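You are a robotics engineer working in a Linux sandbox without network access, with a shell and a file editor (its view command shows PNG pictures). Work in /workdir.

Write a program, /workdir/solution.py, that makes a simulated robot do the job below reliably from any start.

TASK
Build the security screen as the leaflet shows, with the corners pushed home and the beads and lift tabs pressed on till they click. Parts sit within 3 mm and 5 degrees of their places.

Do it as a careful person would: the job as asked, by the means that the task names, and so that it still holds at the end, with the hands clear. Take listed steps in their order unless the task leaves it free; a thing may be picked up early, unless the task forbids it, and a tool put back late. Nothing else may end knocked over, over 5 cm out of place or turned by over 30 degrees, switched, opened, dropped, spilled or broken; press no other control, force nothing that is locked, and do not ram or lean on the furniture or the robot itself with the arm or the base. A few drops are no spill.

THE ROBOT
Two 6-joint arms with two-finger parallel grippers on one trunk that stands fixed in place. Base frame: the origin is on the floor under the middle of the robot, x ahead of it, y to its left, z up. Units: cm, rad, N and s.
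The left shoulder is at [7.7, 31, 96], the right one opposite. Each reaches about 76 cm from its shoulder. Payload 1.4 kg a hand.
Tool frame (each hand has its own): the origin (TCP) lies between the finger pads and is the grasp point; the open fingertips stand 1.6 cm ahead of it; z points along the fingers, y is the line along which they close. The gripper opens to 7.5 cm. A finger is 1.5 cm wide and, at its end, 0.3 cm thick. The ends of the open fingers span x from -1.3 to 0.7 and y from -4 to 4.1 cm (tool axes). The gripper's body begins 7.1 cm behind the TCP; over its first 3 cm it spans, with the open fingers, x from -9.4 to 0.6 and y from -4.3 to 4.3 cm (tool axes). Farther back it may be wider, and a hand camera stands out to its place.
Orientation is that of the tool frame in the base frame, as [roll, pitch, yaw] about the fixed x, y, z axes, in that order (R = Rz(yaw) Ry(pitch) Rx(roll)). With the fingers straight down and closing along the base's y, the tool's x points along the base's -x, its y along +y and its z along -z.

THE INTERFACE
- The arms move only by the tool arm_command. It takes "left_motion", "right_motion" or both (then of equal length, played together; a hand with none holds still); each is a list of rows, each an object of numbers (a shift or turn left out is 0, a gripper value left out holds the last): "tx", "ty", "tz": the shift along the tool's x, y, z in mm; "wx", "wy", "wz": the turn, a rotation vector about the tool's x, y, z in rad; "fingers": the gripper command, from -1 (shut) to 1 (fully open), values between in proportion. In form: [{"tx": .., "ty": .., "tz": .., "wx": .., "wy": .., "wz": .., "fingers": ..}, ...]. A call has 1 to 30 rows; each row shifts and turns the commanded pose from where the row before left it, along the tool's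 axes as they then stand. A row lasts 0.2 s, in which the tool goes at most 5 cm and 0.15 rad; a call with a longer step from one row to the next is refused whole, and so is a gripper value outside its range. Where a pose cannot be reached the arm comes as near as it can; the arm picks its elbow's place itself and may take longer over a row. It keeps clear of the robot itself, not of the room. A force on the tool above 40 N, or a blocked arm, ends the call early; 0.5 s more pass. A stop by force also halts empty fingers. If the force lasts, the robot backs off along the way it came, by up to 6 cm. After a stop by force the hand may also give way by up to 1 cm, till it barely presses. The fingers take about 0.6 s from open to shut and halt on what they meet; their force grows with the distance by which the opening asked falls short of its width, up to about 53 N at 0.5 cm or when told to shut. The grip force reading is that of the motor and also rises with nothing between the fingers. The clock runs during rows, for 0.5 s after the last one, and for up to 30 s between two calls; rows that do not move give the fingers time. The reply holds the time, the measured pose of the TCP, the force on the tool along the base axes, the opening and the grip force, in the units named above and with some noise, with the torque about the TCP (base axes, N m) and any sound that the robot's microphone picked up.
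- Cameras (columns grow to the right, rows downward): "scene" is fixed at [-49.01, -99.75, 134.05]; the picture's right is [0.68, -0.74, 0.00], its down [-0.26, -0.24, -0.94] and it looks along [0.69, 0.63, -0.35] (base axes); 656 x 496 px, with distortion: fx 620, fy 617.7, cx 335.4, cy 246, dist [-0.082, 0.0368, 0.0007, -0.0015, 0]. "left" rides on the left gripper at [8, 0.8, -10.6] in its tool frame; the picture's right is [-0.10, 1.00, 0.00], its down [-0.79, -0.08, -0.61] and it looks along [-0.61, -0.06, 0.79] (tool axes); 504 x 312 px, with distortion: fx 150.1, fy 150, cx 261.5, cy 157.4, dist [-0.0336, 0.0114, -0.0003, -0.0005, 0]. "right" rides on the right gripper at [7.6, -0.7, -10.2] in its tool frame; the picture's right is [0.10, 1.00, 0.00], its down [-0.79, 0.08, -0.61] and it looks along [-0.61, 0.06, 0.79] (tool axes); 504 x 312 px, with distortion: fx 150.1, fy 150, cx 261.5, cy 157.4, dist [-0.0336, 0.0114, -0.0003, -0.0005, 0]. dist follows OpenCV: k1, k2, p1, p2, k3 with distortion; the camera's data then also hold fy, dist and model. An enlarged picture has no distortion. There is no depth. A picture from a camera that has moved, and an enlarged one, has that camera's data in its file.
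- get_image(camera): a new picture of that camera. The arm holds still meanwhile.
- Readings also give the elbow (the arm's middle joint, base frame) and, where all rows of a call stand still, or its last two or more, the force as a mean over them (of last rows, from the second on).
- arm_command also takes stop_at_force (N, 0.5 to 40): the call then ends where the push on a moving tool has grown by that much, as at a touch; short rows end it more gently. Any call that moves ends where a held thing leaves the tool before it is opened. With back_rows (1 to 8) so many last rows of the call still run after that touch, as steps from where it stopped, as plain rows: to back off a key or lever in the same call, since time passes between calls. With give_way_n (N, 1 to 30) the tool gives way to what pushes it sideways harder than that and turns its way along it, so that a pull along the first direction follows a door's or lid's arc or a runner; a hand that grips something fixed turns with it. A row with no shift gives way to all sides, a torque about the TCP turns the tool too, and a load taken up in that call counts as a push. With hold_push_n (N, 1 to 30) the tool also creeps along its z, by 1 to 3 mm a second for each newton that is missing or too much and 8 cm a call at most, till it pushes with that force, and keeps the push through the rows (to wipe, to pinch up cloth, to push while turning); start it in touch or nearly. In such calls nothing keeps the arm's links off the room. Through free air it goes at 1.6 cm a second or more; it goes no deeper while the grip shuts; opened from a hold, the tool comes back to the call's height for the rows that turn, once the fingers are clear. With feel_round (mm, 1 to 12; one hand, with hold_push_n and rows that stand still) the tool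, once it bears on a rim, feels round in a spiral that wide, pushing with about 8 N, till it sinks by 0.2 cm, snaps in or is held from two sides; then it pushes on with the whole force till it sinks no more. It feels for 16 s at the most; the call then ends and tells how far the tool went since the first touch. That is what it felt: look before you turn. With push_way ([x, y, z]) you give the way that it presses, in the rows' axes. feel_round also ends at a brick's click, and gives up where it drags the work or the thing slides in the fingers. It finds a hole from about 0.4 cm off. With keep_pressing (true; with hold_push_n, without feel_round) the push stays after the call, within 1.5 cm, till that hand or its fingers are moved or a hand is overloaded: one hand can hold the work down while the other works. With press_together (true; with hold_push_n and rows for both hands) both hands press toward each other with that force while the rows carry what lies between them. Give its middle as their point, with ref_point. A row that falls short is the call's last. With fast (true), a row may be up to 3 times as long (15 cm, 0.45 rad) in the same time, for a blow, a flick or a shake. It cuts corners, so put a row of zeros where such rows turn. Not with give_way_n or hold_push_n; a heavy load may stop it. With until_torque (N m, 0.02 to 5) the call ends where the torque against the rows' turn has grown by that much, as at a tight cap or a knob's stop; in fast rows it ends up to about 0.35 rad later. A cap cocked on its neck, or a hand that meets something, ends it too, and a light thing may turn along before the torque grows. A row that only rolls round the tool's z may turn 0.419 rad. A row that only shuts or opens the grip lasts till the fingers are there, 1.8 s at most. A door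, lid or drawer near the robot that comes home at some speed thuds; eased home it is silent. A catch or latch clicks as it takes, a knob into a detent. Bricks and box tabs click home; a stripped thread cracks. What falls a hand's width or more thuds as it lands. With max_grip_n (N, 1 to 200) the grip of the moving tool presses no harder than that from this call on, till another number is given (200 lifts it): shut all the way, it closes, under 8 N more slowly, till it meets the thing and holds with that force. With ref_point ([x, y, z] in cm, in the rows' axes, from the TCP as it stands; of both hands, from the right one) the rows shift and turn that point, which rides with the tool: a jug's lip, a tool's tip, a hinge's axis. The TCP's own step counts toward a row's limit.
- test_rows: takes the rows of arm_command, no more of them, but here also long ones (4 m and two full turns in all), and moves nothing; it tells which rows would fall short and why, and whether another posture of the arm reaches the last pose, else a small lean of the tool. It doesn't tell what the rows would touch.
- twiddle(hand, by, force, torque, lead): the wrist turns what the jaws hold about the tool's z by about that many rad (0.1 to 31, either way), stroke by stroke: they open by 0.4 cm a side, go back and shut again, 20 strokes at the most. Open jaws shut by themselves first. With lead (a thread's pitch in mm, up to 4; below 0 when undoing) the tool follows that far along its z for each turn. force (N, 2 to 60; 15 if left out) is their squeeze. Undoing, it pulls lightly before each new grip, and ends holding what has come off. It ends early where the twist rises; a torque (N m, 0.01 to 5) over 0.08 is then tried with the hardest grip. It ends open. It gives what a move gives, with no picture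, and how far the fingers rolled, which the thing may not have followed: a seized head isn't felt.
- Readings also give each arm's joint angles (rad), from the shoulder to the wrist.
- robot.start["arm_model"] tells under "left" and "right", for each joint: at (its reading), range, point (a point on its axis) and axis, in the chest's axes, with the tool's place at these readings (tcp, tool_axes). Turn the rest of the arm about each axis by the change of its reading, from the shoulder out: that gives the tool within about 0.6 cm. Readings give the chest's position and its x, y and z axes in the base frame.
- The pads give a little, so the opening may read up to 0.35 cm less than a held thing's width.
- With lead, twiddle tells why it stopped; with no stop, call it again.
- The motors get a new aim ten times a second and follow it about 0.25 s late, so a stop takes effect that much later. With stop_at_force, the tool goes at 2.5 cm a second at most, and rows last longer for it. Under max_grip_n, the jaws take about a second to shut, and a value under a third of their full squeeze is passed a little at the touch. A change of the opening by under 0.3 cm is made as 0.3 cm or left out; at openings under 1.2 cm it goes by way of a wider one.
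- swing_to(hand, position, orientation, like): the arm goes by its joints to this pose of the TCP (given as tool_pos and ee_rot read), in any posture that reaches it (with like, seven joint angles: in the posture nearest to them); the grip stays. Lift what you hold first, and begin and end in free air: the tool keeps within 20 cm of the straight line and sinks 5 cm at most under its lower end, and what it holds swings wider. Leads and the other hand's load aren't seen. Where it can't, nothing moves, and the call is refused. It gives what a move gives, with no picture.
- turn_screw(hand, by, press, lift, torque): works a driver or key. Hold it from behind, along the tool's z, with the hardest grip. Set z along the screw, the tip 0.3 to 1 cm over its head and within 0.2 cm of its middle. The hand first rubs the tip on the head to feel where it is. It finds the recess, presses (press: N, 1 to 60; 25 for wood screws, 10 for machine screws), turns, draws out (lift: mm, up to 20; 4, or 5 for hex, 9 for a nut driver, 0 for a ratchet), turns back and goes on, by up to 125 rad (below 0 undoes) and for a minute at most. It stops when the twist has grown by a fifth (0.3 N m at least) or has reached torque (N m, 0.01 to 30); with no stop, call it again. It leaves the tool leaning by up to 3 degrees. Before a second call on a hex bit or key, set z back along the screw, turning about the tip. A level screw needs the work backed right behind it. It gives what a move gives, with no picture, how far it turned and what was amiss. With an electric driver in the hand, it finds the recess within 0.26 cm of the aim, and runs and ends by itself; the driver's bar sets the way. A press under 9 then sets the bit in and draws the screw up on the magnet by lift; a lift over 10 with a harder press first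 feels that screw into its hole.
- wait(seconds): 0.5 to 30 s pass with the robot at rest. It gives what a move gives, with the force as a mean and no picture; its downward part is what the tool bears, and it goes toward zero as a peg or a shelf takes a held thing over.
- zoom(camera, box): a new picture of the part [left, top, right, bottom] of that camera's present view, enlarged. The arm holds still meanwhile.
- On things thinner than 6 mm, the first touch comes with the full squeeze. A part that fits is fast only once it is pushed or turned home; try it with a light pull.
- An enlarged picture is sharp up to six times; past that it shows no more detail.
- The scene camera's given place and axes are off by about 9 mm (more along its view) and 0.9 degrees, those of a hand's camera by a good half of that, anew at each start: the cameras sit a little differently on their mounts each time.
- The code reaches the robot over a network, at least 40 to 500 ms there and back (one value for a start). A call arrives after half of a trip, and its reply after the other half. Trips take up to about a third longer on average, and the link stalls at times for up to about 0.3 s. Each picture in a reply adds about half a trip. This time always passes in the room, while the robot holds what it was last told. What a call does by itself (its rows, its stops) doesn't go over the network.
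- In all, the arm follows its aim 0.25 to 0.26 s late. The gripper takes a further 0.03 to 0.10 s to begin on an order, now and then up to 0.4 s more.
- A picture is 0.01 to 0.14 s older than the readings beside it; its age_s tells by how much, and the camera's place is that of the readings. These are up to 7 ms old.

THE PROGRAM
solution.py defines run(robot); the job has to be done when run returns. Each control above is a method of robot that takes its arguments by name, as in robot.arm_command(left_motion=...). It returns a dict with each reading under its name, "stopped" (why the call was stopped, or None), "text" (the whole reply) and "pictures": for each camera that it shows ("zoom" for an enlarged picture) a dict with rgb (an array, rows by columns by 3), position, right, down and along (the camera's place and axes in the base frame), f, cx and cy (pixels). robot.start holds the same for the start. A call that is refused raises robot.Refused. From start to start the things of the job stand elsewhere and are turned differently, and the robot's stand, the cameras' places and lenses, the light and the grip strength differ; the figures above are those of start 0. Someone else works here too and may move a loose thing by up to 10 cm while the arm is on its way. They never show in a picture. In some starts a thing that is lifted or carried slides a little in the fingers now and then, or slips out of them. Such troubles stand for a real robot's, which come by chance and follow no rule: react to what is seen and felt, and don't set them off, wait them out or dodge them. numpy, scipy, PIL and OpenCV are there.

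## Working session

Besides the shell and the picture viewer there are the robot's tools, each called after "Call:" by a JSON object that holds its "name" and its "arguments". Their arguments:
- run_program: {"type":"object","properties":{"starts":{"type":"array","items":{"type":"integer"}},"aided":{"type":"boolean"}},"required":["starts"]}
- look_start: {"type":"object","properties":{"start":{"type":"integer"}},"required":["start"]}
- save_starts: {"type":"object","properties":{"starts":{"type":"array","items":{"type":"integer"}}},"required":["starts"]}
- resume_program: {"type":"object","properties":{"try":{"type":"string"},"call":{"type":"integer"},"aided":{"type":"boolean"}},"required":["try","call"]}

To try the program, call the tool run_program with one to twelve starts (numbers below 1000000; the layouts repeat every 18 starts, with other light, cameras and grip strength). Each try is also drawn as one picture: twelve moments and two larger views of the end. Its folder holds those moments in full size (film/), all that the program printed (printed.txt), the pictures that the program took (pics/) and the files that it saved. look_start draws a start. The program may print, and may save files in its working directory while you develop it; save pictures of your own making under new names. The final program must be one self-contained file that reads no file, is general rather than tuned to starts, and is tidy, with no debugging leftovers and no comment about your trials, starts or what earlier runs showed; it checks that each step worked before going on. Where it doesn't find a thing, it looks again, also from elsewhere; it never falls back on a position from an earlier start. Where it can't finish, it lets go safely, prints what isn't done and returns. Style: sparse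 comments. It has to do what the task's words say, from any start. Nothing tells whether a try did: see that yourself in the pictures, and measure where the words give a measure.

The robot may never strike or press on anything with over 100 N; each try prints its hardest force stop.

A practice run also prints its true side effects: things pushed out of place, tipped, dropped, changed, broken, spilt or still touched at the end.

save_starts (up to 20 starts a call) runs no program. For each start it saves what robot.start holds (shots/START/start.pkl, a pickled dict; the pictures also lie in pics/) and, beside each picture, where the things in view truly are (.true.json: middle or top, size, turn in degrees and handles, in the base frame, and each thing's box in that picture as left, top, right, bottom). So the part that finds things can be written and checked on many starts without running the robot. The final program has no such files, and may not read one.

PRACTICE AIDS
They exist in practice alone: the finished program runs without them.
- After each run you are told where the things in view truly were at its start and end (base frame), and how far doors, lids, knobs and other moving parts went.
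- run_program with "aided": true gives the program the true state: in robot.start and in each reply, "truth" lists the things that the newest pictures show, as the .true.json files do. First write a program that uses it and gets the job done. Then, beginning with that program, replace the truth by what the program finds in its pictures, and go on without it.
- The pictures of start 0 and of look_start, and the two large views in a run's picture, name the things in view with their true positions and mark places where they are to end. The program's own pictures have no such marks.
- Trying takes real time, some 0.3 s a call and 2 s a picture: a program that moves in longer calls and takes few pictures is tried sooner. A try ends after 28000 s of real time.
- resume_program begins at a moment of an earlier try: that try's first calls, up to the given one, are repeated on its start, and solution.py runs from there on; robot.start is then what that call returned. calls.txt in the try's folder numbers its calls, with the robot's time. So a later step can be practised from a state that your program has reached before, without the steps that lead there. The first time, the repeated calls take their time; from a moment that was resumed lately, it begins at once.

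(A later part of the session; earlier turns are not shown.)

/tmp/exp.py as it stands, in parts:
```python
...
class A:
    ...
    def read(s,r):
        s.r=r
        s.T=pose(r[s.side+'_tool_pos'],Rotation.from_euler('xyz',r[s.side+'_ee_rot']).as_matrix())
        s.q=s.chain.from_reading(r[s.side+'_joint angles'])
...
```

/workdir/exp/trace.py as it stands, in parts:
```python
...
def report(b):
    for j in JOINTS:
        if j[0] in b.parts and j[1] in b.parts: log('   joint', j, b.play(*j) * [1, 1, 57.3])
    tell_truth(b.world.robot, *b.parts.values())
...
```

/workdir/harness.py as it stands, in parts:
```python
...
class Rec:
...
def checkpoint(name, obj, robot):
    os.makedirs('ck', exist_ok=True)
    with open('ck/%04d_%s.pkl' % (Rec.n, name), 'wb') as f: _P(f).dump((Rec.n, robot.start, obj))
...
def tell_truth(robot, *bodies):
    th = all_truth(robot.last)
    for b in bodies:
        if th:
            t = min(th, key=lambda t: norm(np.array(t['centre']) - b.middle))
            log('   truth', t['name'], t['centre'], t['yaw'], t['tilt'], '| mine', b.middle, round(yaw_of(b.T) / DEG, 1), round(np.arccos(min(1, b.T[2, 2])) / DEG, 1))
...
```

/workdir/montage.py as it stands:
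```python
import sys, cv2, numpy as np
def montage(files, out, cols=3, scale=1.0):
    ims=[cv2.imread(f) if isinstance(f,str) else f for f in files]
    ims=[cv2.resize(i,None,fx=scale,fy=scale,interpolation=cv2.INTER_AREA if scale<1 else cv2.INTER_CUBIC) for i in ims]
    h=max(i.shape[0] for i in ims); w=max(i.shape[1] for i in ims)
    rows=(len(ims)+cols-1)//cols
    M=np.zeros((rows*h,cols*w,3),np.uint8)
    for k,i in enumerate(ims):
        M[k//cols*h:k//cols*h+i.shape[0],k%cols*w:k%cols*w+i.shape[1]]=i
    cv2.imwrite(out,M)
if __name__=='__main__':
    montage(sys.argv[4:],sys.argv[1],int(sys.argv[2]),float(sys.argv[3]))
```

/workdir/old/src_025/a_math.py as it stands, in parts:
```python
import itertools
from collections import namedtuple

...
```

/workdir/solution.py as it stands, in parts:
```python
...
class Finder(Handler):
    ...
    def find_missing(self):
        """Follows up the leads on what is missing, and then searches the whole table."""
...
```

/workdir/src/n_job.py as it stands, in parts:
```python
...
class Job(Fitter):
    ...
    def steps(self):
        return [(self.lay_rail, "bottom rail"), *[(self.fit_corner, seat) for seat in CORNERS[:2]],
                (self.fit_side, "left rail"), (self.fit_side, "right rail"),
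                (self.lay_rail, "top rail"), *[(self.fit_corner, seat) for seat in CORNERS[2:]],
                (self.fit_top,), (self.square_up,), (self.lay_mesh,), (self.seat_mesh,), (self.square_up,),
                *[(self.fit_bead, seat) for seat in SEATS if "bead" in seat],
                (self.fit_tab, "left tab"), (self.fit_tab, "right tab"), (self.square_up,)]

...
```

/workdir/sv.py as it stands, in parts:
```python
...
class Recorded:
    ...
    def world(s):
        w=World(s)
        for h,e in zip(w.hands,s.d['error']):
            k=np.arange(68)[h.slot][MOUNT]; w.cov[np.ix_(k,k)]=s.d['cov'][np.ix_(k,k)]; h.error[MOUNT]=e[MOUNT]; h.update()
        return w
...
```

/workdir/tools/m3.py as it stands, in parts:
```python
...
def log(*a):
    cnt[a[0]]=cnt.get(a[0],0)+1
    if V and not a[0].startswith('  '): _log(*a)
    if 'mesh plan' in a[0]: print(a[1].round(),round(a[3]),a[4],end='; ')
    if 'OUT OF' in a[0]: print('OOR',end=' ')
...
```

```bash
cd /workdir && sed -i 's/^from collections import namedtuple/from collections import Counter, namedtuple/' src/a_math.py && tail -50 src/n_job.py && cat > exp/steps.py <<'E'

class Enough(Exception): pass
_perform, _run = Job.perform, run
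def perform(self, step, *seat):
    n = Rec.n; i = self.steps().index((step, *seat)); robot = self.world.robot
    if Rec.n > 2400 or time.process_time() > 2500 or _S['fails'] > 8: raise Enough()
    if not _S.get('found'):
        self.find_missing(); _S['found'] = 1; checkpoint('found', self, robot)
        robot.get_image(camera='scene'); tell_truth(robot, *self.world.bodies)
    log('=== STEP', i, step.__name__, seat, 'cpu %.0f' % time.process_time())
    try: _perform(self, step, *seat)
    except Failed as e:
        log('FAILED', i, e); _S['fails'] += 1; checkpoint('fail', self, robot); raise
    except Exception:
        log(traceback.format_exc()); checkpoint('crash', self, robot); raise
    if Rec.n > n: report(self); checkpoint('s%d' % (i + 1), self, robot)
Job.perform = perform
_S = {'fails': 0}
def run(robot):
    try: _run(Rec(robot)); log('END cpu %.0f' % time.process_time())
    except Enough: print('enough')
    except Exception: log(traceback.format_exc()); print(traceback.format_exc()[-300:])
E
./build.sh harness.py exp/trace.py exp/steps.py && python3 -c "import ast;ast.parse(open('solution.py').read())" && cat tools/m3 tools/m3.py mock.py
```

```text
        return [(self.lay_rail, "bottom rail"), *[(self.fit_corner, seat) for seat in CORNERS[:2]],
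                (self.fit_side, "left rail"), (self.fit_side, "right rail"),
                (self.lay_rail, "top rail"), *[(self.fit_corner, seat) for seat in CORNERS[2:]],
                (self.fit_top,), (self.square_up,), (self.lay_mesh,), (self.seat_mesh,), (self.square_up,),
                *[(self.fit_bead, seat) for seat in SEATS if "bead" in seat],
                (self.fit_tab, "left tab"), (self.fit_tab, "right tab"), (self.square_up,)]

    def perform(self, step, *seat):
        self.find_missing()
        step(*seat)

    def work(self):
        """Goes through the steps; after a mishap it takes stock and goes on with what is left."""
        mishaps = Counter()
        while sum(mishaps.values()) < 25 and max(mishaps.values(), default=0) < 8:
            step = None
            try:
                if mishaps:
                    self.recover()
                else:
                    self.survey()
                for step in self.steps():
                    self.perform(*step)
                return True
            except Failed as mishap:
                print("Taking stock, since %s." % mishap)
                mishaps[step] += 1
        return False

    def withdraw(self, hand):
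        self.empty(hand)
        if hand.held:
            self.bring(hand, self.mesh_home, 6.5)
            self.lower(hand, self.mesh_home)
            hand.set_width(3.0)
            self.world.place(hand.held, self.mesh_home)
            hand.held = None
            hand.line(raised(hand.T, 13))
        self.park(hand)


def run(robot):
    cv2.setNumThreads(1)
    job = Job(World(robot))
    built = job.work()
    for hand in job.world.hands:
        with suppress(Failed):
            job.withdraw(hand)
    missing = [seat for seat in SEATS if seat not in job.parts or seat not in SIDES + CORNERS and not job.done(seat)]
    print("The screen is built." if built else "Not done: " + (", ".join(missing) or "pushing the corners home"))
#!/bin/bash
cd /workdir; a=(); b=(); i=0; for r in "$@"; do if ((i++%2)); then a+=($r); else b+=($r); fi; done
(timeout 570 python3 tools/m3.py "${a[@]}" 2>&1 | tail -14 > /tmp/o1 &  timeout 570 python3 tools/m3.py "${b[@]}" 2>&1 | tail -14 > /tmp/o2; wait); cat /tmp/o1 /tmp/o2 | sed -E 's/ +/ /g; s/could not be gripped where it lay/RAKE/g' | cut -c1-330
"mock of the whole job from 'found' checkpoints: m3.py [-v] RUN..."
exec(open('/workdir/tools/ck.py').read())
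V='-v' in sys.argv; _log=log; cnt={}
def log(*a):
    cnt[a[0]]=cnt.get(a[0],0)+1
    if V and not a[0].startswith('  '): _log(*a)
    if 'mesh plan' in a[0]: print(a[1].round(),round(a[3]),a[4],end='; ')
    if 'OUT OF' in a[0]: print('OOR',end=' ')
for run in [a for a in sys.argv[1:] if a!='-v']:
    b=load(run,'*found'); cnt.clear(); Rec.t=0; t0=time.process_time(); print(run,b.bench[:2,3].round(),'' if b.world.named('leaflet') else 'NO LEAFLET',end=' ')
    i=fails=0
    while i<20 and fails<8:
        f,*a=b.steps()[i]
        try: b.find_missing(); f(*a); i+=1
        except Failed as e:
            print('| F',i,e,end=' '); fails+=1
            if V: traceback.print_exc(limit=-5)
            try: b.recover()
            except Failed as e: print('RF',e,end=' ')
    print('=> step',i,'t %.0f cpu %.0f relays %d standups %d'%(Rec.t,time.process_time()-t0,cnt.get('relay',0),cnt.get('stand_up',0)),flush=True)
"""Kinematic stand-in for planning tests: no pictures, no contacts."""
exec(open('/workdir/dev.py').read())
class Mock:
    Refused=RuntimeError
    def __init__(s,start):
        s.start=s.last=start; s.T={}; s.w={'left':7.5,'right':7.5}; s.stop=0
        s.ch={k:Chain(start['arm_model'][k],np.array(start['chest position'])) for k in s.w}
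        for k in s.w: s.T[k]=pose(start[k+'_tool_pos'],Rotation.from_euler('xyz',start[k+'_ee_rot']).as_matrix())
    def arm_command(s,**a):
        r=dict(stopped=None,text=''); Rec.n+=1
        for k in s.w:
            for row in a.get(k+'_motion',[]):
                t,v=np.array([row['tx'],row['ty'],row['tz']])/10,np.array([row['wx'],row['wy'],row['wz']])
                assert norm(t)<=5 and norm(v)<=0.15,(t,v)
                s.T[k]=s.T[k]@pose(t,rot(v)); Rec.t+=0.2
                if s.ch[k].inverse(s.T[k])[1]<0: log('OUT OF REACH',s.ch[k].inverse(s.T[k]))
                if 'fingers' in row: s.w[k]=(row['fingers']+1)*3.75 or s.stop
            q=np.zeros(7); c=s.ch[k]; q[c.used]=(c.inverse(s.T[k])[0]-c.zero)*c.sign
            r.update({k+'_tool_pos':s.T[k][:3,3],k+'_ee_rot':Rotation.from_matrix(s.T[k][:3,:3]).as_euler('xyz'),k+'_joint angles':q,k+'_width':s.w[k]})
        Rec.t+=0.8
        return r
    def wait(s,seconds): return s.arm_command()
World.strays=lambda *a:[]
_press=Hand.press
def _p(s,T,f): _press(s,T,f); s.clicked|=norm(f)>15
Hand.press=_p
_forget=World.forget
def _f(s,b): _forget(s,b); s.gone=getattr(s,'gone',[])+[b]
World.forget=_f
def _fm(s):
    for b in getattr(s.world,'gone',[]): s.world.add(Body(b.name,b.T))
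    s.world.gone=[]
Finder.find_missing=_fm
def _look(self,hand,*a,wide=True,**k): self.pictures=[]; Mock.pics+=len(a)+wide
Mock.pics=0
World.look=_look
World.agreement=lambda *a,**k:(1,10,1)
World.refit=lambda *a:None
_close=Handler.close_on
def _c(self,hand,body,width,*a,**k): self.world.robot.stop=width-0.08; return _close(self,hand,body,width,*a,**k)
Handler.close_on=_c
exec(open('/workdir/exp/trace.py').read())
Hand.settle=lambda s,T,*a,**k:(s.line(T),0)[1]
def make(n,fence):
    r=Mock(Fake(n).start); w=World(r)
    for b in truth_bodies(truth_things(n))+[Body('fence',flat(*fence,-PI/2,74))]: w.add(b)
    return Job(w)
Hand.bear_down=lambda s,f,d:s.line(raised(s.T,TOP+0.45-apply(s.T,(0,0,TIP))[2]))
```

Call:
{"name": "run_program", "arguments": {"starts": [36,37,45,46,47,48], "aided": true}}

```text
start 36: the program ran to its end; ended at 447 s after 407 calls; force stops 0; side effects: none; picture: runs/026_start36/film.png
truly, at the start (base frame, cm): studded bottom rail middle [43.1, -3.0, 74.9], turned -90.0 degrees; plain top rail middle [53.7, 8.9, 74.7], turned 91.0 degrees; security mesh panel middle [59.6, -38.8, 82.9], turned -17.0 degrees; short screen rail middle [69.7, 14.1, 74.7], turned -81.0 degrees; short screen rail middle [55.4, 44.1, 74.7], turned -68.0 degrees; screen corner stake middle [44.3, 14.5, 74.7], turned 142.0 degrees; screen corner stake middle [31.9, 27.1, 74.7], turned 50.0 degrees; screen corner stake middle [43.5, 41.0, 74.7], turned 157.0 degrees; screen corner stake middle [42.1, 24.3, 74.7], turned -104.0 degrees; short clamping bead middle [62.4, -2.4, 74.6], turned 60.0 degrees; short clamping bead middle [46.5, -20.5, 74.6], turned -13.0 degrees; long clamping bead middle [38.7, -36.0, 74.6], turned -86.0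 degrees; long clamping bead middle [56.6, -50.5, 74.6], turned 21.0 degrees; lift tab middle [50.0, -14.1, 74.8], turned 25.0 degrees; lift tab middle [56.1, -29.1, 74.8], turned 51.0 degrees; slotted mesh stand middle [59.6, -39.0, 75.6], turned -107.0 degrees
truly, at the end (base frame, cm): studded bottom rail middle [33.3, 25.8, 74.9], turned -89.0 degrees; plain top rail middle [55.3, 51.1, 74.7], turned 177.0 degrees; security mesh panel middle [59.6, -38.8, 82.9], turned -17.0 degrees; short screen rail middle [69.7, 14.1, 74.7], turned -81.0 degrees; short screen rail middle [42.0, 38.4, 74.7], turned -179.0 degrees; screen corner stake middle [34.5, 14.6, 74.7], turned 1.0 degrees; screen corner stake middle [34.4, 51.0, 74.7], turned 36.0 degrees; screen corner stake middle [34.2, 37.2, 74.7], turned -89.0 degrees; screen corner stake middle [42.1, 24.3, 74.7], turned -104.0 degrees; short clamping bead middle [62.4, -2.4, 74.6], turned 60.0 degrees; short clamping bead middle [46.5, -20.5, 74.6], turned -13.0 degrees; long clamping bead middle [38.7, -36.0, 74.6], turned -86.0 degrees; long clamping bead middle [56.6, -50.5, 74.6], turned 21.0 degrees; lift tab middle [50.0, -14.1, 74.8], turned 25.0 degrees; lift tab middle [56.1, -29.1, 74.8], turned 51.0 degrees
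Taking stock, since the short rail could not be gripped where it lay.
Taking stock, since the short rail could not be gripped where it lay.
Taking stock, since the short rail could not be gripped where it lay.
Taking stock, since the short rail could not be gripped where it lay.
Taking stock, since the short rail could not be gripped where it lay.
Taking stock, since the short rail could not be gripped where it lay.
Taking stock, since the short rail could not be gripped where it lay.
Taking stock, since the short rail could not be gripped where it lay.
Not done: right rail, top rail, top left corner, top right corner, mesh, left bead, right bead, bottom bead, top bead, left tab, right tab

start 37: the program ran to its end; ended at 884 s after 912 calls; force stops 0; side effects: none; picture: runs/026_start37/film.png
truly, at the start (base frame, cm): studded bottom rail middle [46.0, 5.9, 74.9], turned -83.0 degrees; plain top rail middle [62.2, 21.9, 74.7], turned 55.0 degrees; security mesh panel middle [49.6, -32.4, 82.9], turned 1.0 degrees; short screen rail middle [61.1, 37.7, 74.7], turned 12.0 degrees; short screen rail middle [52.9, 49.5, 74.7], turned 33.0 degrees; screen corner stake middle [46.8, 28.0, 74.7], turned -35.0 degrees; screen corner stake middle [33.0, 23.2, 74.7], turned 20.0 degrees; screen corner stake middle [46.0, 37.5, 74.7], turned -87.0 degrees; screen corner stake middle [37.8, 40.1, 74.7], turned -89.0 degrees; short clamping bead middle [52.9, -9.7, 74.6], turned 85.0 degrees; short clamping bead middle [66.5, -8.1, 74.6], turned 116.0 degrees; long clamping bead middle [63.9, -22.9, 74.6], turned -177.0 degrees; long clamping bead middle [44.7, -46.8, 74.6], turned 11.0 degrees; lift tab middle [33.7, 2.1, 74.8], turned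 -152.0 degrees; lift tab middle [43.2, -21.2, 74.8], turned -179.0 degrees; slotted mesh stand middle [49.6, -32.7, 75.6], turned -89.0 degrees
truly, at the end (base frame, cm): studded bottom rail middle [32.0, 36.2, 74.9], turned -89.0 degrees; plain top rail middle [53.5, 36.6, 74.7], turned 91.0 degrees; security mesh panel middle [49.6, -32.4, 82.9], turned 1.0 degrees; short screen rail middle [41.2, 23.9, 74.7], turned 1.0 degrees; short screen rail middle [40.8, 48.8, 74.7], turned -179.0 degrees; screen corner stake middle [33.3, 24.9, 74.7], turned 0.0 degrees; screen corner stake middle [52.5, 25.3, 74.7], turned 91.0 degrees; screen corner stake middle [32.9, 47.5, 74.7], turned -89.0 degrees; screen corner stake middle [52.3, 48.0, 74.7], turned -180.0 degrees; short clamping bead middle [52.9, -9.7, 74.6], turned 85.0 degrees; short clamping bead middle [66.5, -8.1, 74.6], turned 116.0 degrees; long clamping bead middle [63.9, -22.9, 74.6], turned -177.0 degrees; long clamping bead middle [44.7, -46.8, 74.6], turned 11.0 degrees; lift tab middle [33.7, 2.1, 74.8], turned -152.0 degrees; lift tab middle [43.2, -21.2, 74.8], turned -179.0 degrees
Taking stock, since the right camera gets no view.
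Taking stock, since the right camera gets no view.
Taking stock, since the right camera gets no view.
Taking stock, since the right camera gets no view.
Taking stock, since the right camera gets no view.
Taking stock, since the right camera gets no view.
Taking stock, since the right camera gets no view.
Taking stock, since the right camera gets no view.
Not done: mesh, left bead, right bead, bottom bead, top bead, left tab, right tab

start 45: the program ran to its end; ended at 1448 s after 1262 calls; force stops 0; side effects: ss mesh is still touched; picture: runs/026_start45/film.png
truly, at the start (base frame, cm): studded bottom rail middle [47.2, 22.9, 74.9], turned 69.0 degrees; plain top rail middle [61.0, 4.7, 74.7], turned -105.0 degrees; security mesh panel middle [51.5, -31.6, 82.9], turned 25.0 degrees; short screen rail middle [37.6, 57.8, 74.7], turned 89.0 degrees; short screen rail middle [48.5, 51.9, 74.7], turned 129.0 degrees; screen corner stake middle [29.3, 56.2, 74.7], turned -41.0 degrees; screen corner stake middle [66.5, 35.3, 74.7], turned -83.0 degrees; screen corner stake middle [52.5, 38.7, 74.7], turned 68.0 degrees; screen corner stake middle [34.7, 35.0, 74.7], turned -25.0 degrees; short clamping bead middle [44.1, 1.2, 74.6], turned 48.0 degrees; short clamping bead middle [54.3, -13.4, 74.6], turned 10.0 degrees; long clamping bead middle [48.0, -17.5, 74.6], turned 0.0 degrees; long clamping bead middle [49.7, -23.8, 74.6], turned 178.0 degrees; lift tab middle [25.7, -4.4, 74.8], turned 136.0 degrees; lift tab middle [28.7, 13.6, 74.8], turned 138.0 degrees; slotted mesh stand middle [51.6, -31.8, 75.6], turned -65.0 degrees
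truly, at the end (base frame, cm): studded bottom rail middle [30.4, 39.7, 74.9], turned -90.0 degrees; plain top rail middle [48.2, 39.5, 74.7], turned 89.0 degrees; security mesh panel middle [38.2, 36.5, 86.5], turned 91.0 degrees; short screen rail middle [39.2, 27.2, 74.7], turned 0.0 degrees; short screen rail middle [39.4, 52.4, 74.7], turned -178.0 degrees; screen corner stake middle [47.2, 51.6, 74.7], turned -179.0 degrees; screen corner stake middle [47.0, 28.2, 74.7], turned 89.0 degrees; screen corner stake middle [31.6, 51.0, 74.7], turned -89.0 degrees; screen corner stake middle [31.4, 28.4, 74.7], turned 0.0 degrees; short clamping bead middle [44.1, 1.2, 74.6], turned 48.0 degrees; short clamping bead middle [54.3, -13.4, 74.6], turned 10.0 degrees; long clamping bead middle [48.0, -17.5, 74.6], turned 0.0 degrees; long clamping bead middle [49.7, -23.8, 74.6], turned 178.0 degrees; lift tab middle [25.7, -4.4, 74.8], turned 136.0 degrees; lift tab middle [28.7, 13.6, 74.8], turned 138.0 degrees
Taking stock, since the short bead can't be found.
Taking stock, since the short bead can't be found.
Taking stock, since the fingertips don't reach the place to press.
Taking stock, since the fingertips don't reach the place to press.
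Taking stock, since the short rail can't be gripped where it lies.
Taking stock, since the short rail can't be gripped where it lies.
Taking stock, since the short rail can't be gripped where it lies.
Taking stock, since the short rail can't be gripped where it lies.
Taking stock, since the short rail can't be gripped where it lies.
Taking stock, since the short rail can't be gripped where it lies.
Taking stock, since the short rail can't be gripped where it lies.
enough

start 46: the program ran to its end; ended at 2636 s after 2064 calls; force stops 0; side effects: none; picture: runs/026_start46/film.png
truly, at the start (base frame, cm): studded bottom rail middle [59.7, 2.2, 74.9], turned 176.0 degrees; plain top rail middle [57.3, 18.0, 74.7], turned 31.0 degrees; security mesh panel middle [43.5, -46.8, 82.9], turned 31.0 degrees; short screen rail middle [64.1, 29.2, 74.7], turned -172.0 degrees; short screen rail middle [58.4, 39.6, 74.7], turned -3.0 degrees; screen corner stake middle [32.8, -4.6, 74.7], turned 99.0 degrees; screen corner stake middle [38.3, 19.8, 74.7], turned -105.0 degrees; screen corner stake middle [36.4, 8.8, 74.7], turned 33.0 degrees; screen corner stake middle [36.6, 46.0, 74.7], turned 109.0 degrees; short clamping bead middle [46.5, -27.9, 74.6], turned -180.0 degrees; short clamping bead middle [63.1, -8.9, 74.6], turned -142.0 degrees; long clamping bead middle [69.3, -31.3, 74.6], turned 13.0 degrees; long clamping bead middle [49.3, -37.6, 74.6], turned -4.0 degrees; lift tab middle [32.6, -16.6, 74.8], turned 12.0 degrees; lift tab middle [39.9, -17.3, 74.8], turned -111.0 degrees; slotted mesh stand middle [43.6, -47.0, 75.6], turned -59.0 degrees
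truly, at the end (base frame, cm): studded bottom rail middle [31.5, 23.8, 74.9], turned -90.0 degrees; plain top rail middle [51.5, 25.2, 74.7], turned 99.0 degrees; security mesh panel middle [42.8, 22.9, 75.0], turned 99.0 degrees; short screen rail middle [41.3, 11.7, 74.7], turned 2.0 degrees; short screen rail middle [40.6, 36.8, 74.7], turned -175.0 degrees; screen corner stake middle [52.3, 13.6, 74.7], turned 100.0 degrees; screen corner stake middle [48.7, 36.4, 74.7], turned -173.0 degrees; screen corner stake middle [32.7, 12.5, 74.7], turned 1.0 degrees; screen corner stake middle [32.5, 35.2, 74.7], turned -88.0 degrees; short clamping bead middle [46.5, -27.9, 74.6], turned -180.0 degrees; short clamping bead middle [63.1, -8.9, 74.6], turned -142.0 degrees; long clamping bead middle [69.3, -31.3, 74.6], turned 13.0 degrees; long clamping bead middle [49.3, -37.6, 74.6], turned -4.0 degrees; lift tab middle [32.6, -16.6, 74.8], turned 12.0 degrees; lift tab middle [39.9, -17.3, 74.8], turned -111.0 degrees; slotted mesh stand middle [43.6, -47.0, 75.6], turned -59.0 degrees
Taking stock, since the right camera gets no view.
Taking stock, since the right camera gets no view.
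Taking stock, since the mesh is not where it was.
Taking stock, since the mesh can't be found.
Taking stock, since the mesh can't be found.
Taking stock, since the mesh can't be found.
Taking stock, since the mesh can't be found.
Taking stock, since the mesh can't be found.
Taking stock, since the mesh can't be found.
Taking stock, since the mesh can't be found.
Taking stock, since the mesh can't be found.
Not done: mesh, left bead, right bead, bottom bead, top bead, left tab, right tab

start 47: the program ran to its end; ended at 1368 s after 1466 calls; force stops 0; side effects: none; picture: runs/026_start47/film.png
truly, at the start (base frame, cm): studded bottom rail middle [44.1, 14.7, 74.9], turned -89.0 degrees; plain top rail middle [57.5, -4.5, 74.7], turned 89.0 degrees; security mesh panel middle [45.3, -37.3, 82.9], turned 2.0 degrees; short screen rail middle [59.8, 33.9, 74.7], turned -14.0 degrees; short screen rail middle [64.2, 47.6, 74.7], turned -40.0 degrees; screen corner stake middle [36.1, 21.8, 74.7], turned 100.0 degrees; screen corner stake middle [33.9, 12.9, 74.7], turned -92.0 degrees; screen corner stake middle [41.8, 35.8, 74.7], turned 137.0 degrees; screen corner stake middle [51.5, 50.3, 74.7], turned 102.0 degrees; short clamping bead middle [44.6, -18.3, 74.6], turned 9.0 degrees; short clamping bead middle [48.9, -48.3, 74.6], turned -177.0 degrees; long clamping bead middle [51.7, -26.3, 74.6], turned 8.0 degrees; long clamping bead middle [47.2, -30.9, 74.6], turned 0.0 degrees; lift tab middle [52.1, 9.7, 74.8], turned 85.0 degrees; lift tab middle [37.5, -12.1, 74.8], turned -126.0 degrees; slotted mesh stand middle [45.3, -37.5, 75.6], turned -88.0 degrees
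truly, at the end (base frame, cm): studded bottom rail middle [31.6, 30.8, 74.9], turned -90.0 degrees; plain top rail middle [50.3, 30.2, 74.7], turned 90.0 degrees; security mesh panel middle [41.4, 28.8, 75.0], turned 91.0 degrees; short screen rail middle [41.2, 43.0, 74.7], turned 178.0 degrees; short screen rail middle [40.4, 17.9, 74.7], turned -2.0 degrees; screen corner stake middle [49.2, 18.7, 74.7], turned 89.0 degrees; screen corner stake middle [32.6, 19.3, 74.7], turned -1.0 degrees; screen corner stake middle [32.8, 42.1, 74.7], turned -91.0 degrees; screen corner stake middle [49.2, 41.7, 74.7], turned 180.0 degrees; short clamping bead middle [44.6, -18.3, 74.6], turned 9.0 degrees; short clamping bead middle [48.9, -48.3, 74.6], turned -177.0 degrees; long clamping bead middle [51.7, -26.3, 74.6], turned 8.0 degrees; long clamping bead middle [47.2, -30.9, 74.6], turned 0.0 degrees; lift tab middle [49.5, 6.1, 74.8], turned 63.0 degrees; lift tab middle [37.5, -12.1, 74.8], turned -126.0 degrees; slotted mesh stand middle [45.3, -37.4, 75.6], turned -88.0 degrees
Taking stock, since the left arm was stopped.
Taking stock, since the mesh does not drop into the frame.
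Taking stock, since the fingers met something at the top rail.
Taking stock, since the fingers met something at the top rail.
Taking stock, since the fingers met something at the top rail.
Taking stock, since the fingers met something at the top rail.
Taking stock, since the fingers met something at the top rail.
Taking stock, since the fingers met something at the top rail.
Taking stock, since the fingers met something at the top rail.
enough

start 48: the program ran to its end; ended at 990 s after 959 calls; force stops 0; side effects: none; picture: runs/026_start48/film.png
truly, at the start (base frame, cm): studded bottom rail middle [42.3, 3.9, 74.9], turned 90.0 degrees; plain top rail middle [54.6, 23.2, 74.7], turned 50.0 degrees; security mesh panel middle [40.6, -34.3, 82.9], turned 15.0 degrees; short screen rail middle [37.6, 24.2, 74.7], turned -104.0 degrees; short screen rail middle [61.8, 39.0, 74.7], turned -17.0 degrees; screen corner stake middle [28.6, 12.0, 74.7], turned 108.0 degrees; screen corner stake middle [28.6, 40.1, 74.7], turned 96.0 degrees; screen corner stake middle [34.4, 55.4, 74.7], turned -130.0 degrees; screen corner stake middle [44.1, 42.7, 74.7], turned 113.0 degrees; short clamping bead middle [43.7, -12.2, 74.6], turned -2.0 degrees; short clamping bead middle [59.8, 6.4, 74.6], turned -153.0 degrees; long clamping bead middle [53.7, -19.0, 74.6], turned -168.0 degrees; long clamping bead middle [47.8, -24.7, 74.6], turned 1.0 degrees; lift tab middle [32.1, -18.2, 74.8], turned 161.0 degrees; lift tab middle [32.9, -8.0, 74.8], turned -143.0 degrees; slotted mesh stand middle [40.7, -34.5, 75.6], turned -75.0 degrees
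truly, at the end (base frame, cm): studded bottom rail middle [30.2, 35.9, 74.9], turned -90.0 degrees; plain top rail middle [48.0, 36.0, 74.7], turned 90.0 degrees; security mesh panel middle [40.6, -34.3, 82.9], turned 15.0 degrees; short screen rail middle [39.0, 23.0, 74.7], turned -1.0 degrees; short screen rail middle [39.0, 48.4, 74.7], turned -180.0 degrees; screen corner stake middle [46.9, 23.9, 74.7], turned 89.0 degrees; screen corner stake middle [46.8, 47.4, 74.7], turned 180.0 degrees; screen corner stake middle [31.3, 47.3, 74.7], turned -90.0 degrees; screen corner stake middle [31.3, 24.2, 74.7], turned -1.0 degrees; short clamping bead middle [43.7, -12.2, 74.6], turned -2.0 degrees; short clamping bead middle [59.8, 6.4, 74.6], turned -153.0 degrees; long clamping bead middle [53.7, -19.0, 74.6], turned -168.0 degrees; long clamping bead middle [47.8, -24.7, 74.6], turned 1.0 degrees; lift tab middle [32.1, -18.2, 74.8], turned 161.0 degrees; lift tab middle [32.9, -8.0, 74.8], turned -143.0 degrees; slotted mesh stand middle [40.7, -34.5, 75.6], turned -75.0 degrees
Taking stock, since the right camera gets no view.
Taking stock, since the right camera gets no view.
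Taking stock, since the right camera gets no view.
Taking stock, since the right camera gets no view.
Taking stock, since the right camera gets no view.
Taking stock, since the right camera gets no view.
Taking stock, since the right camera gets no view.
Taking stock, since the right camera gets no view.
Not done: mesh, left bead, right bead, bottom bead, top bead, left tab, right tab
```

```bash
cd /workdir && cp -r src old/src_026; cat tools/lg tools/ck.py; for s in 36 37 45 46 47 48; do echo == $s; grep -E "STEP|FAILED" runs/026_start$s/log.txt | awk '{k=$1; if (k!=p || /FAILED/) print prev; prev=$0; p=k} END{print prev}' | sed -E 's/=== STEP //; s/cpu [0-9]+//' | cut -c1-50 | tr '\n' ';' | cut -c1-1100; echo; done
```

```text
#!/bin/bash
# lg RUN FROM TO [pattern] [width]
awk -F'[][ ]' -v a=$2 -v b=$3 '$2>=a && $2<=b' /workdir/runs/$1/log.txt | grep -E "${4:-.}" | grep -vE "  joint" | sed -E 's/ +/ /g; s/\[ /[/g' | cut -c1-${5:-150}
exec(open('/workdir/mock.py').read())
def load(run,ck):
    "Job from a checkpoint, on the mock robot"
    class R: pass
    r=R(); b=load_checkpoint(f'/workdir/runs/{run}/ck/{ck}*',r); m=Mock(r.start); b.world.robot=m
    for h in b.world.hands: h.robot=m; m.T[h.side]=h.command=h.read; m.w[h.side]=h.width; h.clicked=h.swaying=False
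    return b
== 36
;[88 120] 0 lay_rail ('bottom rail',) ;[147 187] 1 fit_corner ('bottom left corner',) ;[207 247] 2 fit_corner ('bottom right corner',) ;[270 309] 3 fit_side ('left rail',) ;[340 377] 4 fit_side ('right rail',) ;[370 412] FAILED 4 the short rail could not be gri;[376 418] 4 fit_side ('right rail',) ;[376 418] FAILED 4 the short rail could not be gri;[381 422] 4 fit_side ('right rail',) ;[381 422] FAILED 4 the short rail could not be gri;[386 426] 4 fit_side ('right rail',) ;[386 426] FAILED 4 the short rail could not be gri;[390 428] 4 fit_side ('right rail',) ;[390 428] FAILED 4 the short rail could not be gri;[395 432] 4 fit_side ('right rail',) ;[395 432] FAILED 4 the short rail could not be gri;[401 438] 4 fit_side ('right rail',) ;[401 438] FAILED 4 the short rail could not be gri;[405 440] 4 fit_side ('right rail',) ;[405 440] FAILED 4 the short rail could not be gri;

== 37
;[92 113] 0 lay_rail ('bottom rail',) ;[170 196] 1 fit_corner ('bottom left corner',) ;[230 249] 2 fit_corner ('bottom right corner',) ;[288 302] 3 fit_side ('left rail',) ;[388 400] 4 fit_side ('right rail',) ;[457 454] 5 lay_rail ('top rail',) ;[482 480] 6 fit_corner ('top left corner',) ;[547 540] 7 fit_corner ('top right corner',) ;[607 599] 8 fit_top () ;[627 621] FAILED 8 the right camera gets no view;[636 628] 8 fit_top () ;[715 696] FAILED 8 the right camera gets no view;[724 704] 8 fit_top () ;[740 718] FAILED 8 the right camera gets no view;[749 726] 8 fit_top () ;[765 740] FAILED 8 the right camera gets no view;[774 749] 8 fit_top () ;[792 766] FAILED 8 the right camera gets no view;[801 774] 8 fit_top () ;[844 811] FAILED 8 the right camera gets no view;[854 822] 8 fit_top () ;[876 844] FAILED 8 the right camera gets no view;[886 854] 8 fit_top () ;[907 874] FAILED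 8 the right camera gets no view;

== 45
;[423 669] 0 lay_rail ('bottom rail',) ;[495 751] 1 fit_corner ('bottom left corner',) ;[590 845] 2 fit_corner ('bottom right corner',) ;[650 900] 3 fit_side ('left rail',) ;[717 956] 4 fit_side ('right rail',) ;[783 1012] 5 lay_rail ('top rail',) ;[843 1082] 6 fit_corner ('top left corner',) ;[916 1151] 7 fit_corner ('top right corner',) ;[999 1236] 8 fit_top () ;[1073 1290] 9 square_up () ;[1141 1336] 10 lay_mesh () ;[1172 1377] FAILED 10 the fingertips don't reach t;[1173 1381] 9 square_up () ;[1181 1385] 10 lay_mesh () ;[1207 1407] FAILED 10 the fingertips don't reach t;[1208 1412] 9 square_up () ;[1215 1416] FAILED 9 the short rail can't be gripp;[1216 1420] 9 square_up () ;[1224 1425] FAILED 9 the short rail can't be gripp;[1225 1428] 9 square_up () ;[1231 1428] FAILED 9 the short rail can't be gripp;[1232 1431] 9 square_up () ;[1240 1436] FAILED 9 the short rail can't be gripp;[1241 1438] 9 square_up () ;[1247 1439] FAILED 9 the short rail can't be gripp;[1248 1441] 9 square_up () ;[1254 1442] FAILED 9 the short rail can't be gripp;[1255 1445] 9 square_up () ;[1261 1446] FAILE

== 46
;[105 148] 0 lay_rail ('bottom rail',) ;[182 235] 1 fit_corner ('bottom left corner',) ;[272 321] 2 fit_corner ('bottom right corner',) ;[333 378] 3 fit_side ('left rail',) ;[459 520] 4 fit_side ('right rail',) ;[580 641] 5 lay_rail ('top rail',) ;[603 666] 6 fit_corner ('top left corner',) ;[667 730] 7 fit_corner ('top right corner',) ;[733 793] 8 fit_top () ;[853 887] 9 square_up () ;[872 911] FAILED 9 the right camera gets no view;[881 917] 9 square_up () ;[899 933] FAILED 9 the right camera gets no view;[908 939] 9 square_up () ;[915 944] 10 lay_mesh () ;[1007 1067] 11 seat_mesh () ;[1231 1276] FAILED 11 the mesh is not where it was;

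== 47
;[98 122] 0 lay_rail ('bottom rail',) ;[146 174] 1 fit_corner ('bottom left corner',) ;[205 225] 2 fit_corner ('bottom right corner',) ;[276 288] 3 fit_side ('left rail',) ;[291 304] FAILED 3 the left arm was stopped;[303 314] 3 fit_side ('left rail',) ;[428 429] 4 fit_side ('right rail',) ;[494 483] 5 lay_rail ('top rail',) ;[554 562] 6 fit_corner ('top left corner',) ;[613 613] 7 fit_corner ('top right corner',) ;[708 700] 8 fit_top () ;[813 767] 9 square_up () ;[873 812] 10 lay_mesh () ;[975 930] 11 seat_mesh () ;[1292 1204] FAILED 11 the mesh does not drop into ;[1299 1206] 9 square_up () ;[1315 1223] FAILED 9 the fingers met something at ;[1323 1231] 9 square_up () ;[1338 1245] FAILED 9 the fingers met something at ;[1346 1252] 9 square_up () ;[1362 1269] FAILED 9 the fingers met something at ;[1370 1277] 9 square_up () ;[1384 1290] FAILED 9 the fingers met something at ;[1392 1298] 9 square_up () ;[1408 1314] FAILED 9 the fingers met something at ;[1417 1322] 9 square_up () ;[1433 1336] FAILED 9 the fingers met something at ;[1441 1343] 9 square_up () ;[1458 1360] FAILED 9 the 

== 48
;[112 162] 0 lay_rail ('bottom rail',) ;[164 226] 1 fit_corner ('bottom left corner',) ;[229 285] 2 fit_corner ('bottom right corner',) ;[310 370] 3 fit_side ('left rail',) ;[395 456] 4 fit_side ('right rail',) ;[482 544] 5 lay_rail ('top rail',) ;[508 574] 6 fit_corner ('top left corner',) ;[570 632] 7 fit_corner ('top right corner',) ;[628 692] 8 fit_top () ;[752 793] 9 square_up () ;[773 822] FAILED 9 the right camera gets no view;[782 828] 9 square_up () ;[799 843] FAILED 9 the right camera gets no view;[809 852] 9 square_up () ;[824 866] FAILED 9 the right camera gets no view;[833 873] 9 square_up () ;[849 888] FAILED 9 the right camera gets no view;[858 895] 9 square_up ()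 ;[877 912] FAILED 9 the right camera gets no view;[886 919] 9 square_up () ;[901 933] FAILED 9 the right camera gets no view;[910 940] 9 square_up () ;[929 958] FAILED 9 the right camera gets no view;[938 965] 9 square_up () ;[955 981] FAILED 9 the right camera gets no view;
```

```bash
cd /workdir && tools/lg 026_start47 873 1060 'STEP|FAILED|view gaps|mesh miss|mesh plan|bear|overhang|reply|touch|truth sec' 170
```

```text
[873 812] view gaps [0.01 -0.01 -0.01 -0. -0.01 0.01 -0.03 -0. ] skew 0.01 [np.float64(0.01), np.float64(-0.01)]
[873 812] === STEP 10 lay_mesh () cpu 60
[873 812] mesh plan [-6.8 -1. 40. ] slope 29.999999999999996 cost 5.2
[873 812] mesh plan [-1. -1. 32.] slope 18.0 cost 3.4
[886 832] mesh plan [-1. -1. 32.] slope 18.0 cost 3.4
[903 857] mesh miss [-1.59 1.35 0.11 0.59] edge z [77.48 76.6 85.83]
[903 857] truth security mesh panel [39.8, 29.8, 81.5] 91.0 21 | mine [39.68 29.93 81.53] -90.1 22.0
[907 860] mesh miss [-0.82 -0.36 0.93 -0.2 ] edge z [77.57 77.56 86.49]
[907 860] truth security mesh panel [41.1, 30.6, 82.1] 88.0 22 | mine [40.97 30.67 82.12] -92.6 22.1
[913 864] mesh miss [-0.71 0.04 1.06 -0.01] edge z [75.79 75.75 84.75]
[913 864] truth security mesh panel [40.8, 30.7, 80.3] 89.0 23 | mine [40.68 30.8 80.36] -92.1 22.3
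[917 866] mesh miss [-0.29 0.01 1.49 0.04] edge z [74.65 74.88 83.81]
[917 866] truth security mesh panel [40.8, 30.8, 79.5] 88.0 23 | mine [40.69 31.22 79.38] -92.3 22.4
[920 868] mesh miss [-0.24 -0.05 1.56 -0.05] edge z [74.49 74.7 83.69]
[920 868] truth security mesh panel [40.9, 30.9, 79.3] 88.0 23 | mine [40.78 31.27 79.24] -92.3 22.6
[920 868] mesh plan [-1. -1. 32.] slope 24.0 cost 0.0
[920 868] touch left [41.22 43.76 75.4 ] [..8]
[934 883] bear [41.3 43.79 75.38] push [0.22 0.42 -5.2 ]
[947 904] mesh miss [-0.47 0.1 -0.47 -0.6 ] edge z [76.61 75.62 76.64]
[947 904] truth security mesh panel [41.3, 29.3, 75.2] 93.0 3 | mine [40.86 30.1 76.47] -90.0 3.6
[949 904] mesh miss [-0.47 0.09 -0.47 -0.59] edge z [76.61 75.62 76.63]
[949 904] truth security mesh panel [41.3, 29.3, 75.2] 93.0 3 | mine [40.85 30.1 76.47] -90.0 3.6
[951 904] mesh miss [-0.47 0.1 -0.48 -0.6 ] edge z [76.62 75.62 76.63]
[951 904] truth security mesh panel [41.3, 29.3, 75.2] 93.0 3 | mine [40.85 30.09 76.47] -90.0 3.6
[951 904] touch left [40.89 40.46 76.95] [<mesh [40.8 30.1]>]
[970 922] bear [41.28 40.57 75.3 ] push [0.09 0.01 -2.66]
[975 930] truth security mesh panel [41.3, 29.3, 75.2] 93.0 3 | mine [40.38 30.72 74.35] -90.8 0.0
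[975 930] === STEP 11 seat_mesh () cpu 65
[983 934] view gaps [0.03 0.43 -0. -0.03 0.03 0.04 0.84 -0.02] skew 0.42 [np.float64(-0.01), np.float64(-0.0)]
[985 934] mesh miss [0.02 0.42 0.08 0.22] edge z [74.14 76.17 76.33]
[985 934] truth security mesh panel [41.3, 29.3, 75.2] 93.0 3 | mine [40.31 30.63 75.84] -91.4 7.5
[985 934] overhang [-2.32 -1.88 12.31]
[985 934] touch left [40.31 30.63 75.8 ] [<mesh [40.3 30.6]>] 6.00
[997 950] bear [40.56 30.69 75.32] push [0.14 -0.06 -3.29]
[1001 957] bear [37.65 28.44 75.26] push [-0.93 -0.62 -3.52]
[1005 961] bear [37.83 28.65 75.21] push [0.44 0.62 -4.87]
[1009 965] bear [37.86 28.81 75.2 ] push [1.03 1.85 -6.11]
[1013 968] bear [37.84 28.81 75.2 ] push [0.94 2.29 -6.32]
[1017 972] bear [37.91 28.82 75.21] push [1.16 2.46 -8.32]
[1021 975] bear [37.95 28.68 75.2 ] push [1.25 1.94 -8.87]
[1025 978] bear [37.97 28.76 75.17] push [1.55 1.54 -10.37]
[1033 982] view gaps [0.04 0.69 0.03 0.06 0.07 0.03 0.7 0.15] skew 0.42 [np.float64(-0.0), np.float64(0.0)]
[1035 982] mesh miss [-1.12 0.82 -0.81 -0.28] edge z [74.76 74.05 77.09]
[1035 982] truth security mesh panel [40.8, 28.8, 75.0] 92.0 3 | mine [40.33 29.54 75.85] -89.3 6.9
[1035 982] overhang [0.07 1.67 -3.92]
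[1035 982] touch left [40.33 29.54 75.8 ] [<mesh [40.3 29.5]>] 6.00
[1051 1000] bear [40.3 29.59 75.17] push [0.11 0.17 -3.4 ]
[1055 1005] bear [40.55 31.11 75.07] push [0.02 1.73 -3.9 ]
[1059 1008] bear [40.54 31.31 75.1 ] push [-0.07 1.63 -4.53]
```

```bash
cd /workdir && tools/lg 026_start46 908 1075 'STEP|FAILED|view gaps|mesh miss|mesh plan|bear|overhang|reply|touch|truth sec' 170; ls runs/026_start46/ov | awk -F_ '$1>915 && $1<1080' | tr '\n' ' '; echo; ls runs/026_start47/ov | awk -F_ '$1>873 && $1<1060' | tr '\n' ' '
```

```text
[908 939] view gaps [-0.01 -0. 0.01 0.01 -0.01 -0.01 0.05 0.01] skew 0.01 [np.float64(0.01), np.float64(0.04)]
[908 939] === STEP 0 lay_rail ('bottom rail',) cpu 62
[908 939] === STEP 1 fit_corner ('bottom left corner',) cpu 62
[908 939] === STEP 2 fit_corner ('bottom right corner',) cpu 62
[908 939] === STEP 3 fit_side ('left rail',) cpu 62
[908 939] === STEP 4 fit_side ('right rail',) cpu 62
[908 939] === STEP 5 lay_rail ('top rail',) cpu 62
[908 939] === STEP 6 fit_corner ('top left corner',) cpu 62
[908 939] === STEP 7 fit_corner ('top right corner',) cpu 62
[908 939] === STEP 8 fit_top () cpu 62
[908 939] === STEP 9 square_up () cpu 62
[915 944] view gaps [-0.02 -0.05 0.01 -0. 0. -0.01 0.02 0.02] skew -0.00 [np.float64(0.01), np.float64(0.04)]
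[915 944] === STEP 10 lay_mesh () cpu 63
[915 944] mesh plan [-1. 1. 16.] slope 14.999999999999998 cost 2.7
[915 944] mesh plan [-1. 1. 16.] slope 14.999999999999998 cost 2.8
[937 988] mesh miss [-1.9 -0.07 -0.72 0.21] edge z [77.57 77.38 84.71]
[937 988] truth security mesh panel [40.6, 23.0, 81.3] 92.0 18 | mine [40.48 23.04 81.19] -87.7 17.8
[940 991] mesh miss [-0.97 -0.42 0.23 -0.2 ] edge z [77.26 77.22 84.55]
[940 991] truth security mesh panel [41.0, 23.9, 81.1] 93.0 18 | mine [40.81 24.01 80.99] -87.6 18.0
[945 994] mesh miss [-0.67 -0.03 0.54 -0.02] edge z [76.01 76.07 83.39]
[945 994] truth security mesh panel [40.7, 24.2, 79.9] 93.0 18 | mine [40.48 24.3 79.81] -87.1 18.1
[949 997] mesh miss [-0.36 -0.18 0.91 -0.07] edge z [74.88 74.72 82.37]
[949 997] truth security mesh panel [40.7, 24.4, 79.0] 93.0 18 | mine [40.56 24.64 78.68] -87.3 18.6
[952 999] mesh miss [-0.37 0.05 0.9 -0. ] edge z [74.56 74.51 82.12]
[952 999] truth security mesh panel [40.5, 24.3, 78.6] 93.0 18 | mine [40.4 24.62 78.42] -86.9 18.7
[952 999] mesh plan [-1. 1. 16.] slope 18.0 cost 0.0
[952 999] touch left [39.77 37.52 75.4 ] [..8]
[962 1010] bear [39.77 37.44 75.44] push [0.79 1.63 -5.83]
[974 1032] mesh miss [0.8 0.01 0.88 -0.27] edge z [74.6 75.29 77.03]
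[974 1032] truth security mesh panel [41.5, 22.2, 75.0] 98.0 3 | mine [40.6 25.09 76.09] -86.4 5.6
[976 1032] mesh miss [0.8 0.14 0.87 -0.23] edge z [74.65 75.6 77.03]
[976 1032] truth security mesh panel [41.5, 22.2, 75.0] 98.0 3 | mine [40.53 25.08 76.17] -86.2 5.7
[978 1032] mesh miss [0.79 0.12 0.87 -0.23] edge z [74.58 75.58 77.03]
[978 1032] truth security mesh panel [41.5, 22.2, 75.0] 98.0 3 | mine [40.55 25.08 76.15] -86.3 5.8
[978 1032] touch left [39.83 35.43 76. ] [<mesh [40.5 25.1]>]
[1002 1059] bear [39.81 35.38 74.29] push [-0.27 0.16 -1.98]
[1007 1067] truth security mesh panel [41.5, 22.2, 75.0] 98.0 3 | mine [40.39 25.08 74.35] -86.5 0.0
[1007 1067] === STEP 11 seat_mesh () cpu 69
[1015 1072] view gaps [0.02 0.01 -0.01 -0. 0.03 0.04 1.44 -0.02] skew 0.44 [np.float64(-0.0), np.float64(0.06)]
[1017 1072] mesh miss [0.04 -1.18 0.12 -1.29] edge z [75.46 75.14 75.43]
[1017 1072] truth security mesh panel [41.5, 22.2, 75.0] 98.0 3 | mine [41.74 24.41 75.47] -86.9 1.1
[1017 1072] overhang [-0.81 -0.09 0.71]
[1017 1072] touch left [41.74 24.41 75.8 ] [<mesh [41.7 24.4]>] 6.00
[1034 1091] bear [41.95 24.36 75.13] push [0.03 -0.37 -3.32]
[1038 1097] bear [40.56 24.41 75.15] push [-1.28 -0.29 -4.36]
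[1042 1101] bear [40.71 24.39 75.1 ] push [-0.59 -0.35 -4.98]
[1046 1105] bear [40.76 24.5 75.09] push [-0.03 -0.25 -6.13]
[1050 1108] bear [40.66 24.44 75.08] push [-0.03 -0.51 -6.67]
[1054 1112] bear [40.69 24.38 75.11] push [-0.08 -0.29 -7.62]
[1058 1116] bear [40.71 24.3 75.1 ] push [-0.16 -1.19 -8.29]
[1062 1119] bear [40.76 24.31 75.1 ] push [0.01 -1.38 -9.07]
[1070 1123] view gaps [-0.06 0.15 -0.02 0.73 0.06 0.04 1.43 0.04] skew 0.30 [np.float64(0.0), np.float64(0.03)]
[1072 1123] mesh miss [-0.05 0.08 0.03 0.67] edge z [75.5 75.97 75.68]
[1072 1123] truth security mesh panel [40.7, 22.3, 75.0] 95.0 3 | mine [40.13 24.19 75.81] -88.4 1.6
[1072 1123] overhang [0.02 0.02 1.52]
[1072 1123] touch left [40.13 24.19 75.8 ] [<mesh [40.1 24.2]>] 6.00
0920_r_0.jpg 0920_r_1.jpg 0937_l_0.jpg 0937_l_1.jpg 0940_l_0.jpg 0940_l_1.jpg 0945_l_0.jpg 0945_l_1.jpg 0949_l_0.jpg 0949_l_1.jpg 0952_l_0.jpg 0952_l_1.jpg 0955_l_0.jpg 0974_l_0.jpg 0974_l_1.jpg 0976_l_0.jpg 0976_l_1.jpg 0978_l_0.jpg 0978_l_1.jpg 0982_l_0.jpg 1015_l_0.jpg 1015_l_1.jpg 1015_l_2.jpg 1015_l_3.jpg 1015_l_4.jpg 1017_l_0.jpg 1017_l_1.jpg 1020_l_0.jpg 1070_l_0.jpg 1070_l_1.jpg 1070_l_2.jpg 1070_l_3.jpg 1070_l_4.jpg 1072_l_0.jpg 1072_l_1.jpg 1075_l_0.jpg 
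0877_r_0.jpg 0877_r_1.jpg 0890_r_0.jpg 0890_r_1.jpg 0903_l_0.jpg 0903_l_1.jpg 0907_l_0.jpg 0907_l_1.jpg 0913_l_0.jpg 0913_l_1.jpg 0917_l_0.jpg 0917_l_1.jpg 0920_l_0.jpg 0920_l_1.jpg 0923_l_0.jpg 0947_l_0.jpg 0947_l_1.jpg 0949_l_0.jpg 0949_l_1.jpg 0951_l_0.jpg 0951_l_1.jpg 0954_l_0.jpg 0983_l_0.jpg 0983_l_1.jpg 0983_l_2.jpg 0983_l_3.jpg 0983_l_4.jpg 0985_l_0.jpg 0985_l_1.jpg 0988_l_0.jpg 1033_l_0.jpg 1033_l_1.jpg 1033_l_2.jpg 1033_l_3.jpg 1033_l_4.jpg 1035_l_0.jpg 1035_l_1.jpg 1039_l_0.jpg 
```

```bash
cd /workdir && python3 montage.py v/a.png 2 0.7 runs/026_start46/ov/0952_l_1.jpg runs/026_start46/ov/0974_l_1.jpg runs/026_start47/ov/0920_l_1.jpg runs/026_start47/ov/0947_l_1.jpg; ls -la v/a.png
```

```text
-rw-r--r-- 1 agent agent 1426743 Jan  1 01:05 v/a.png
```

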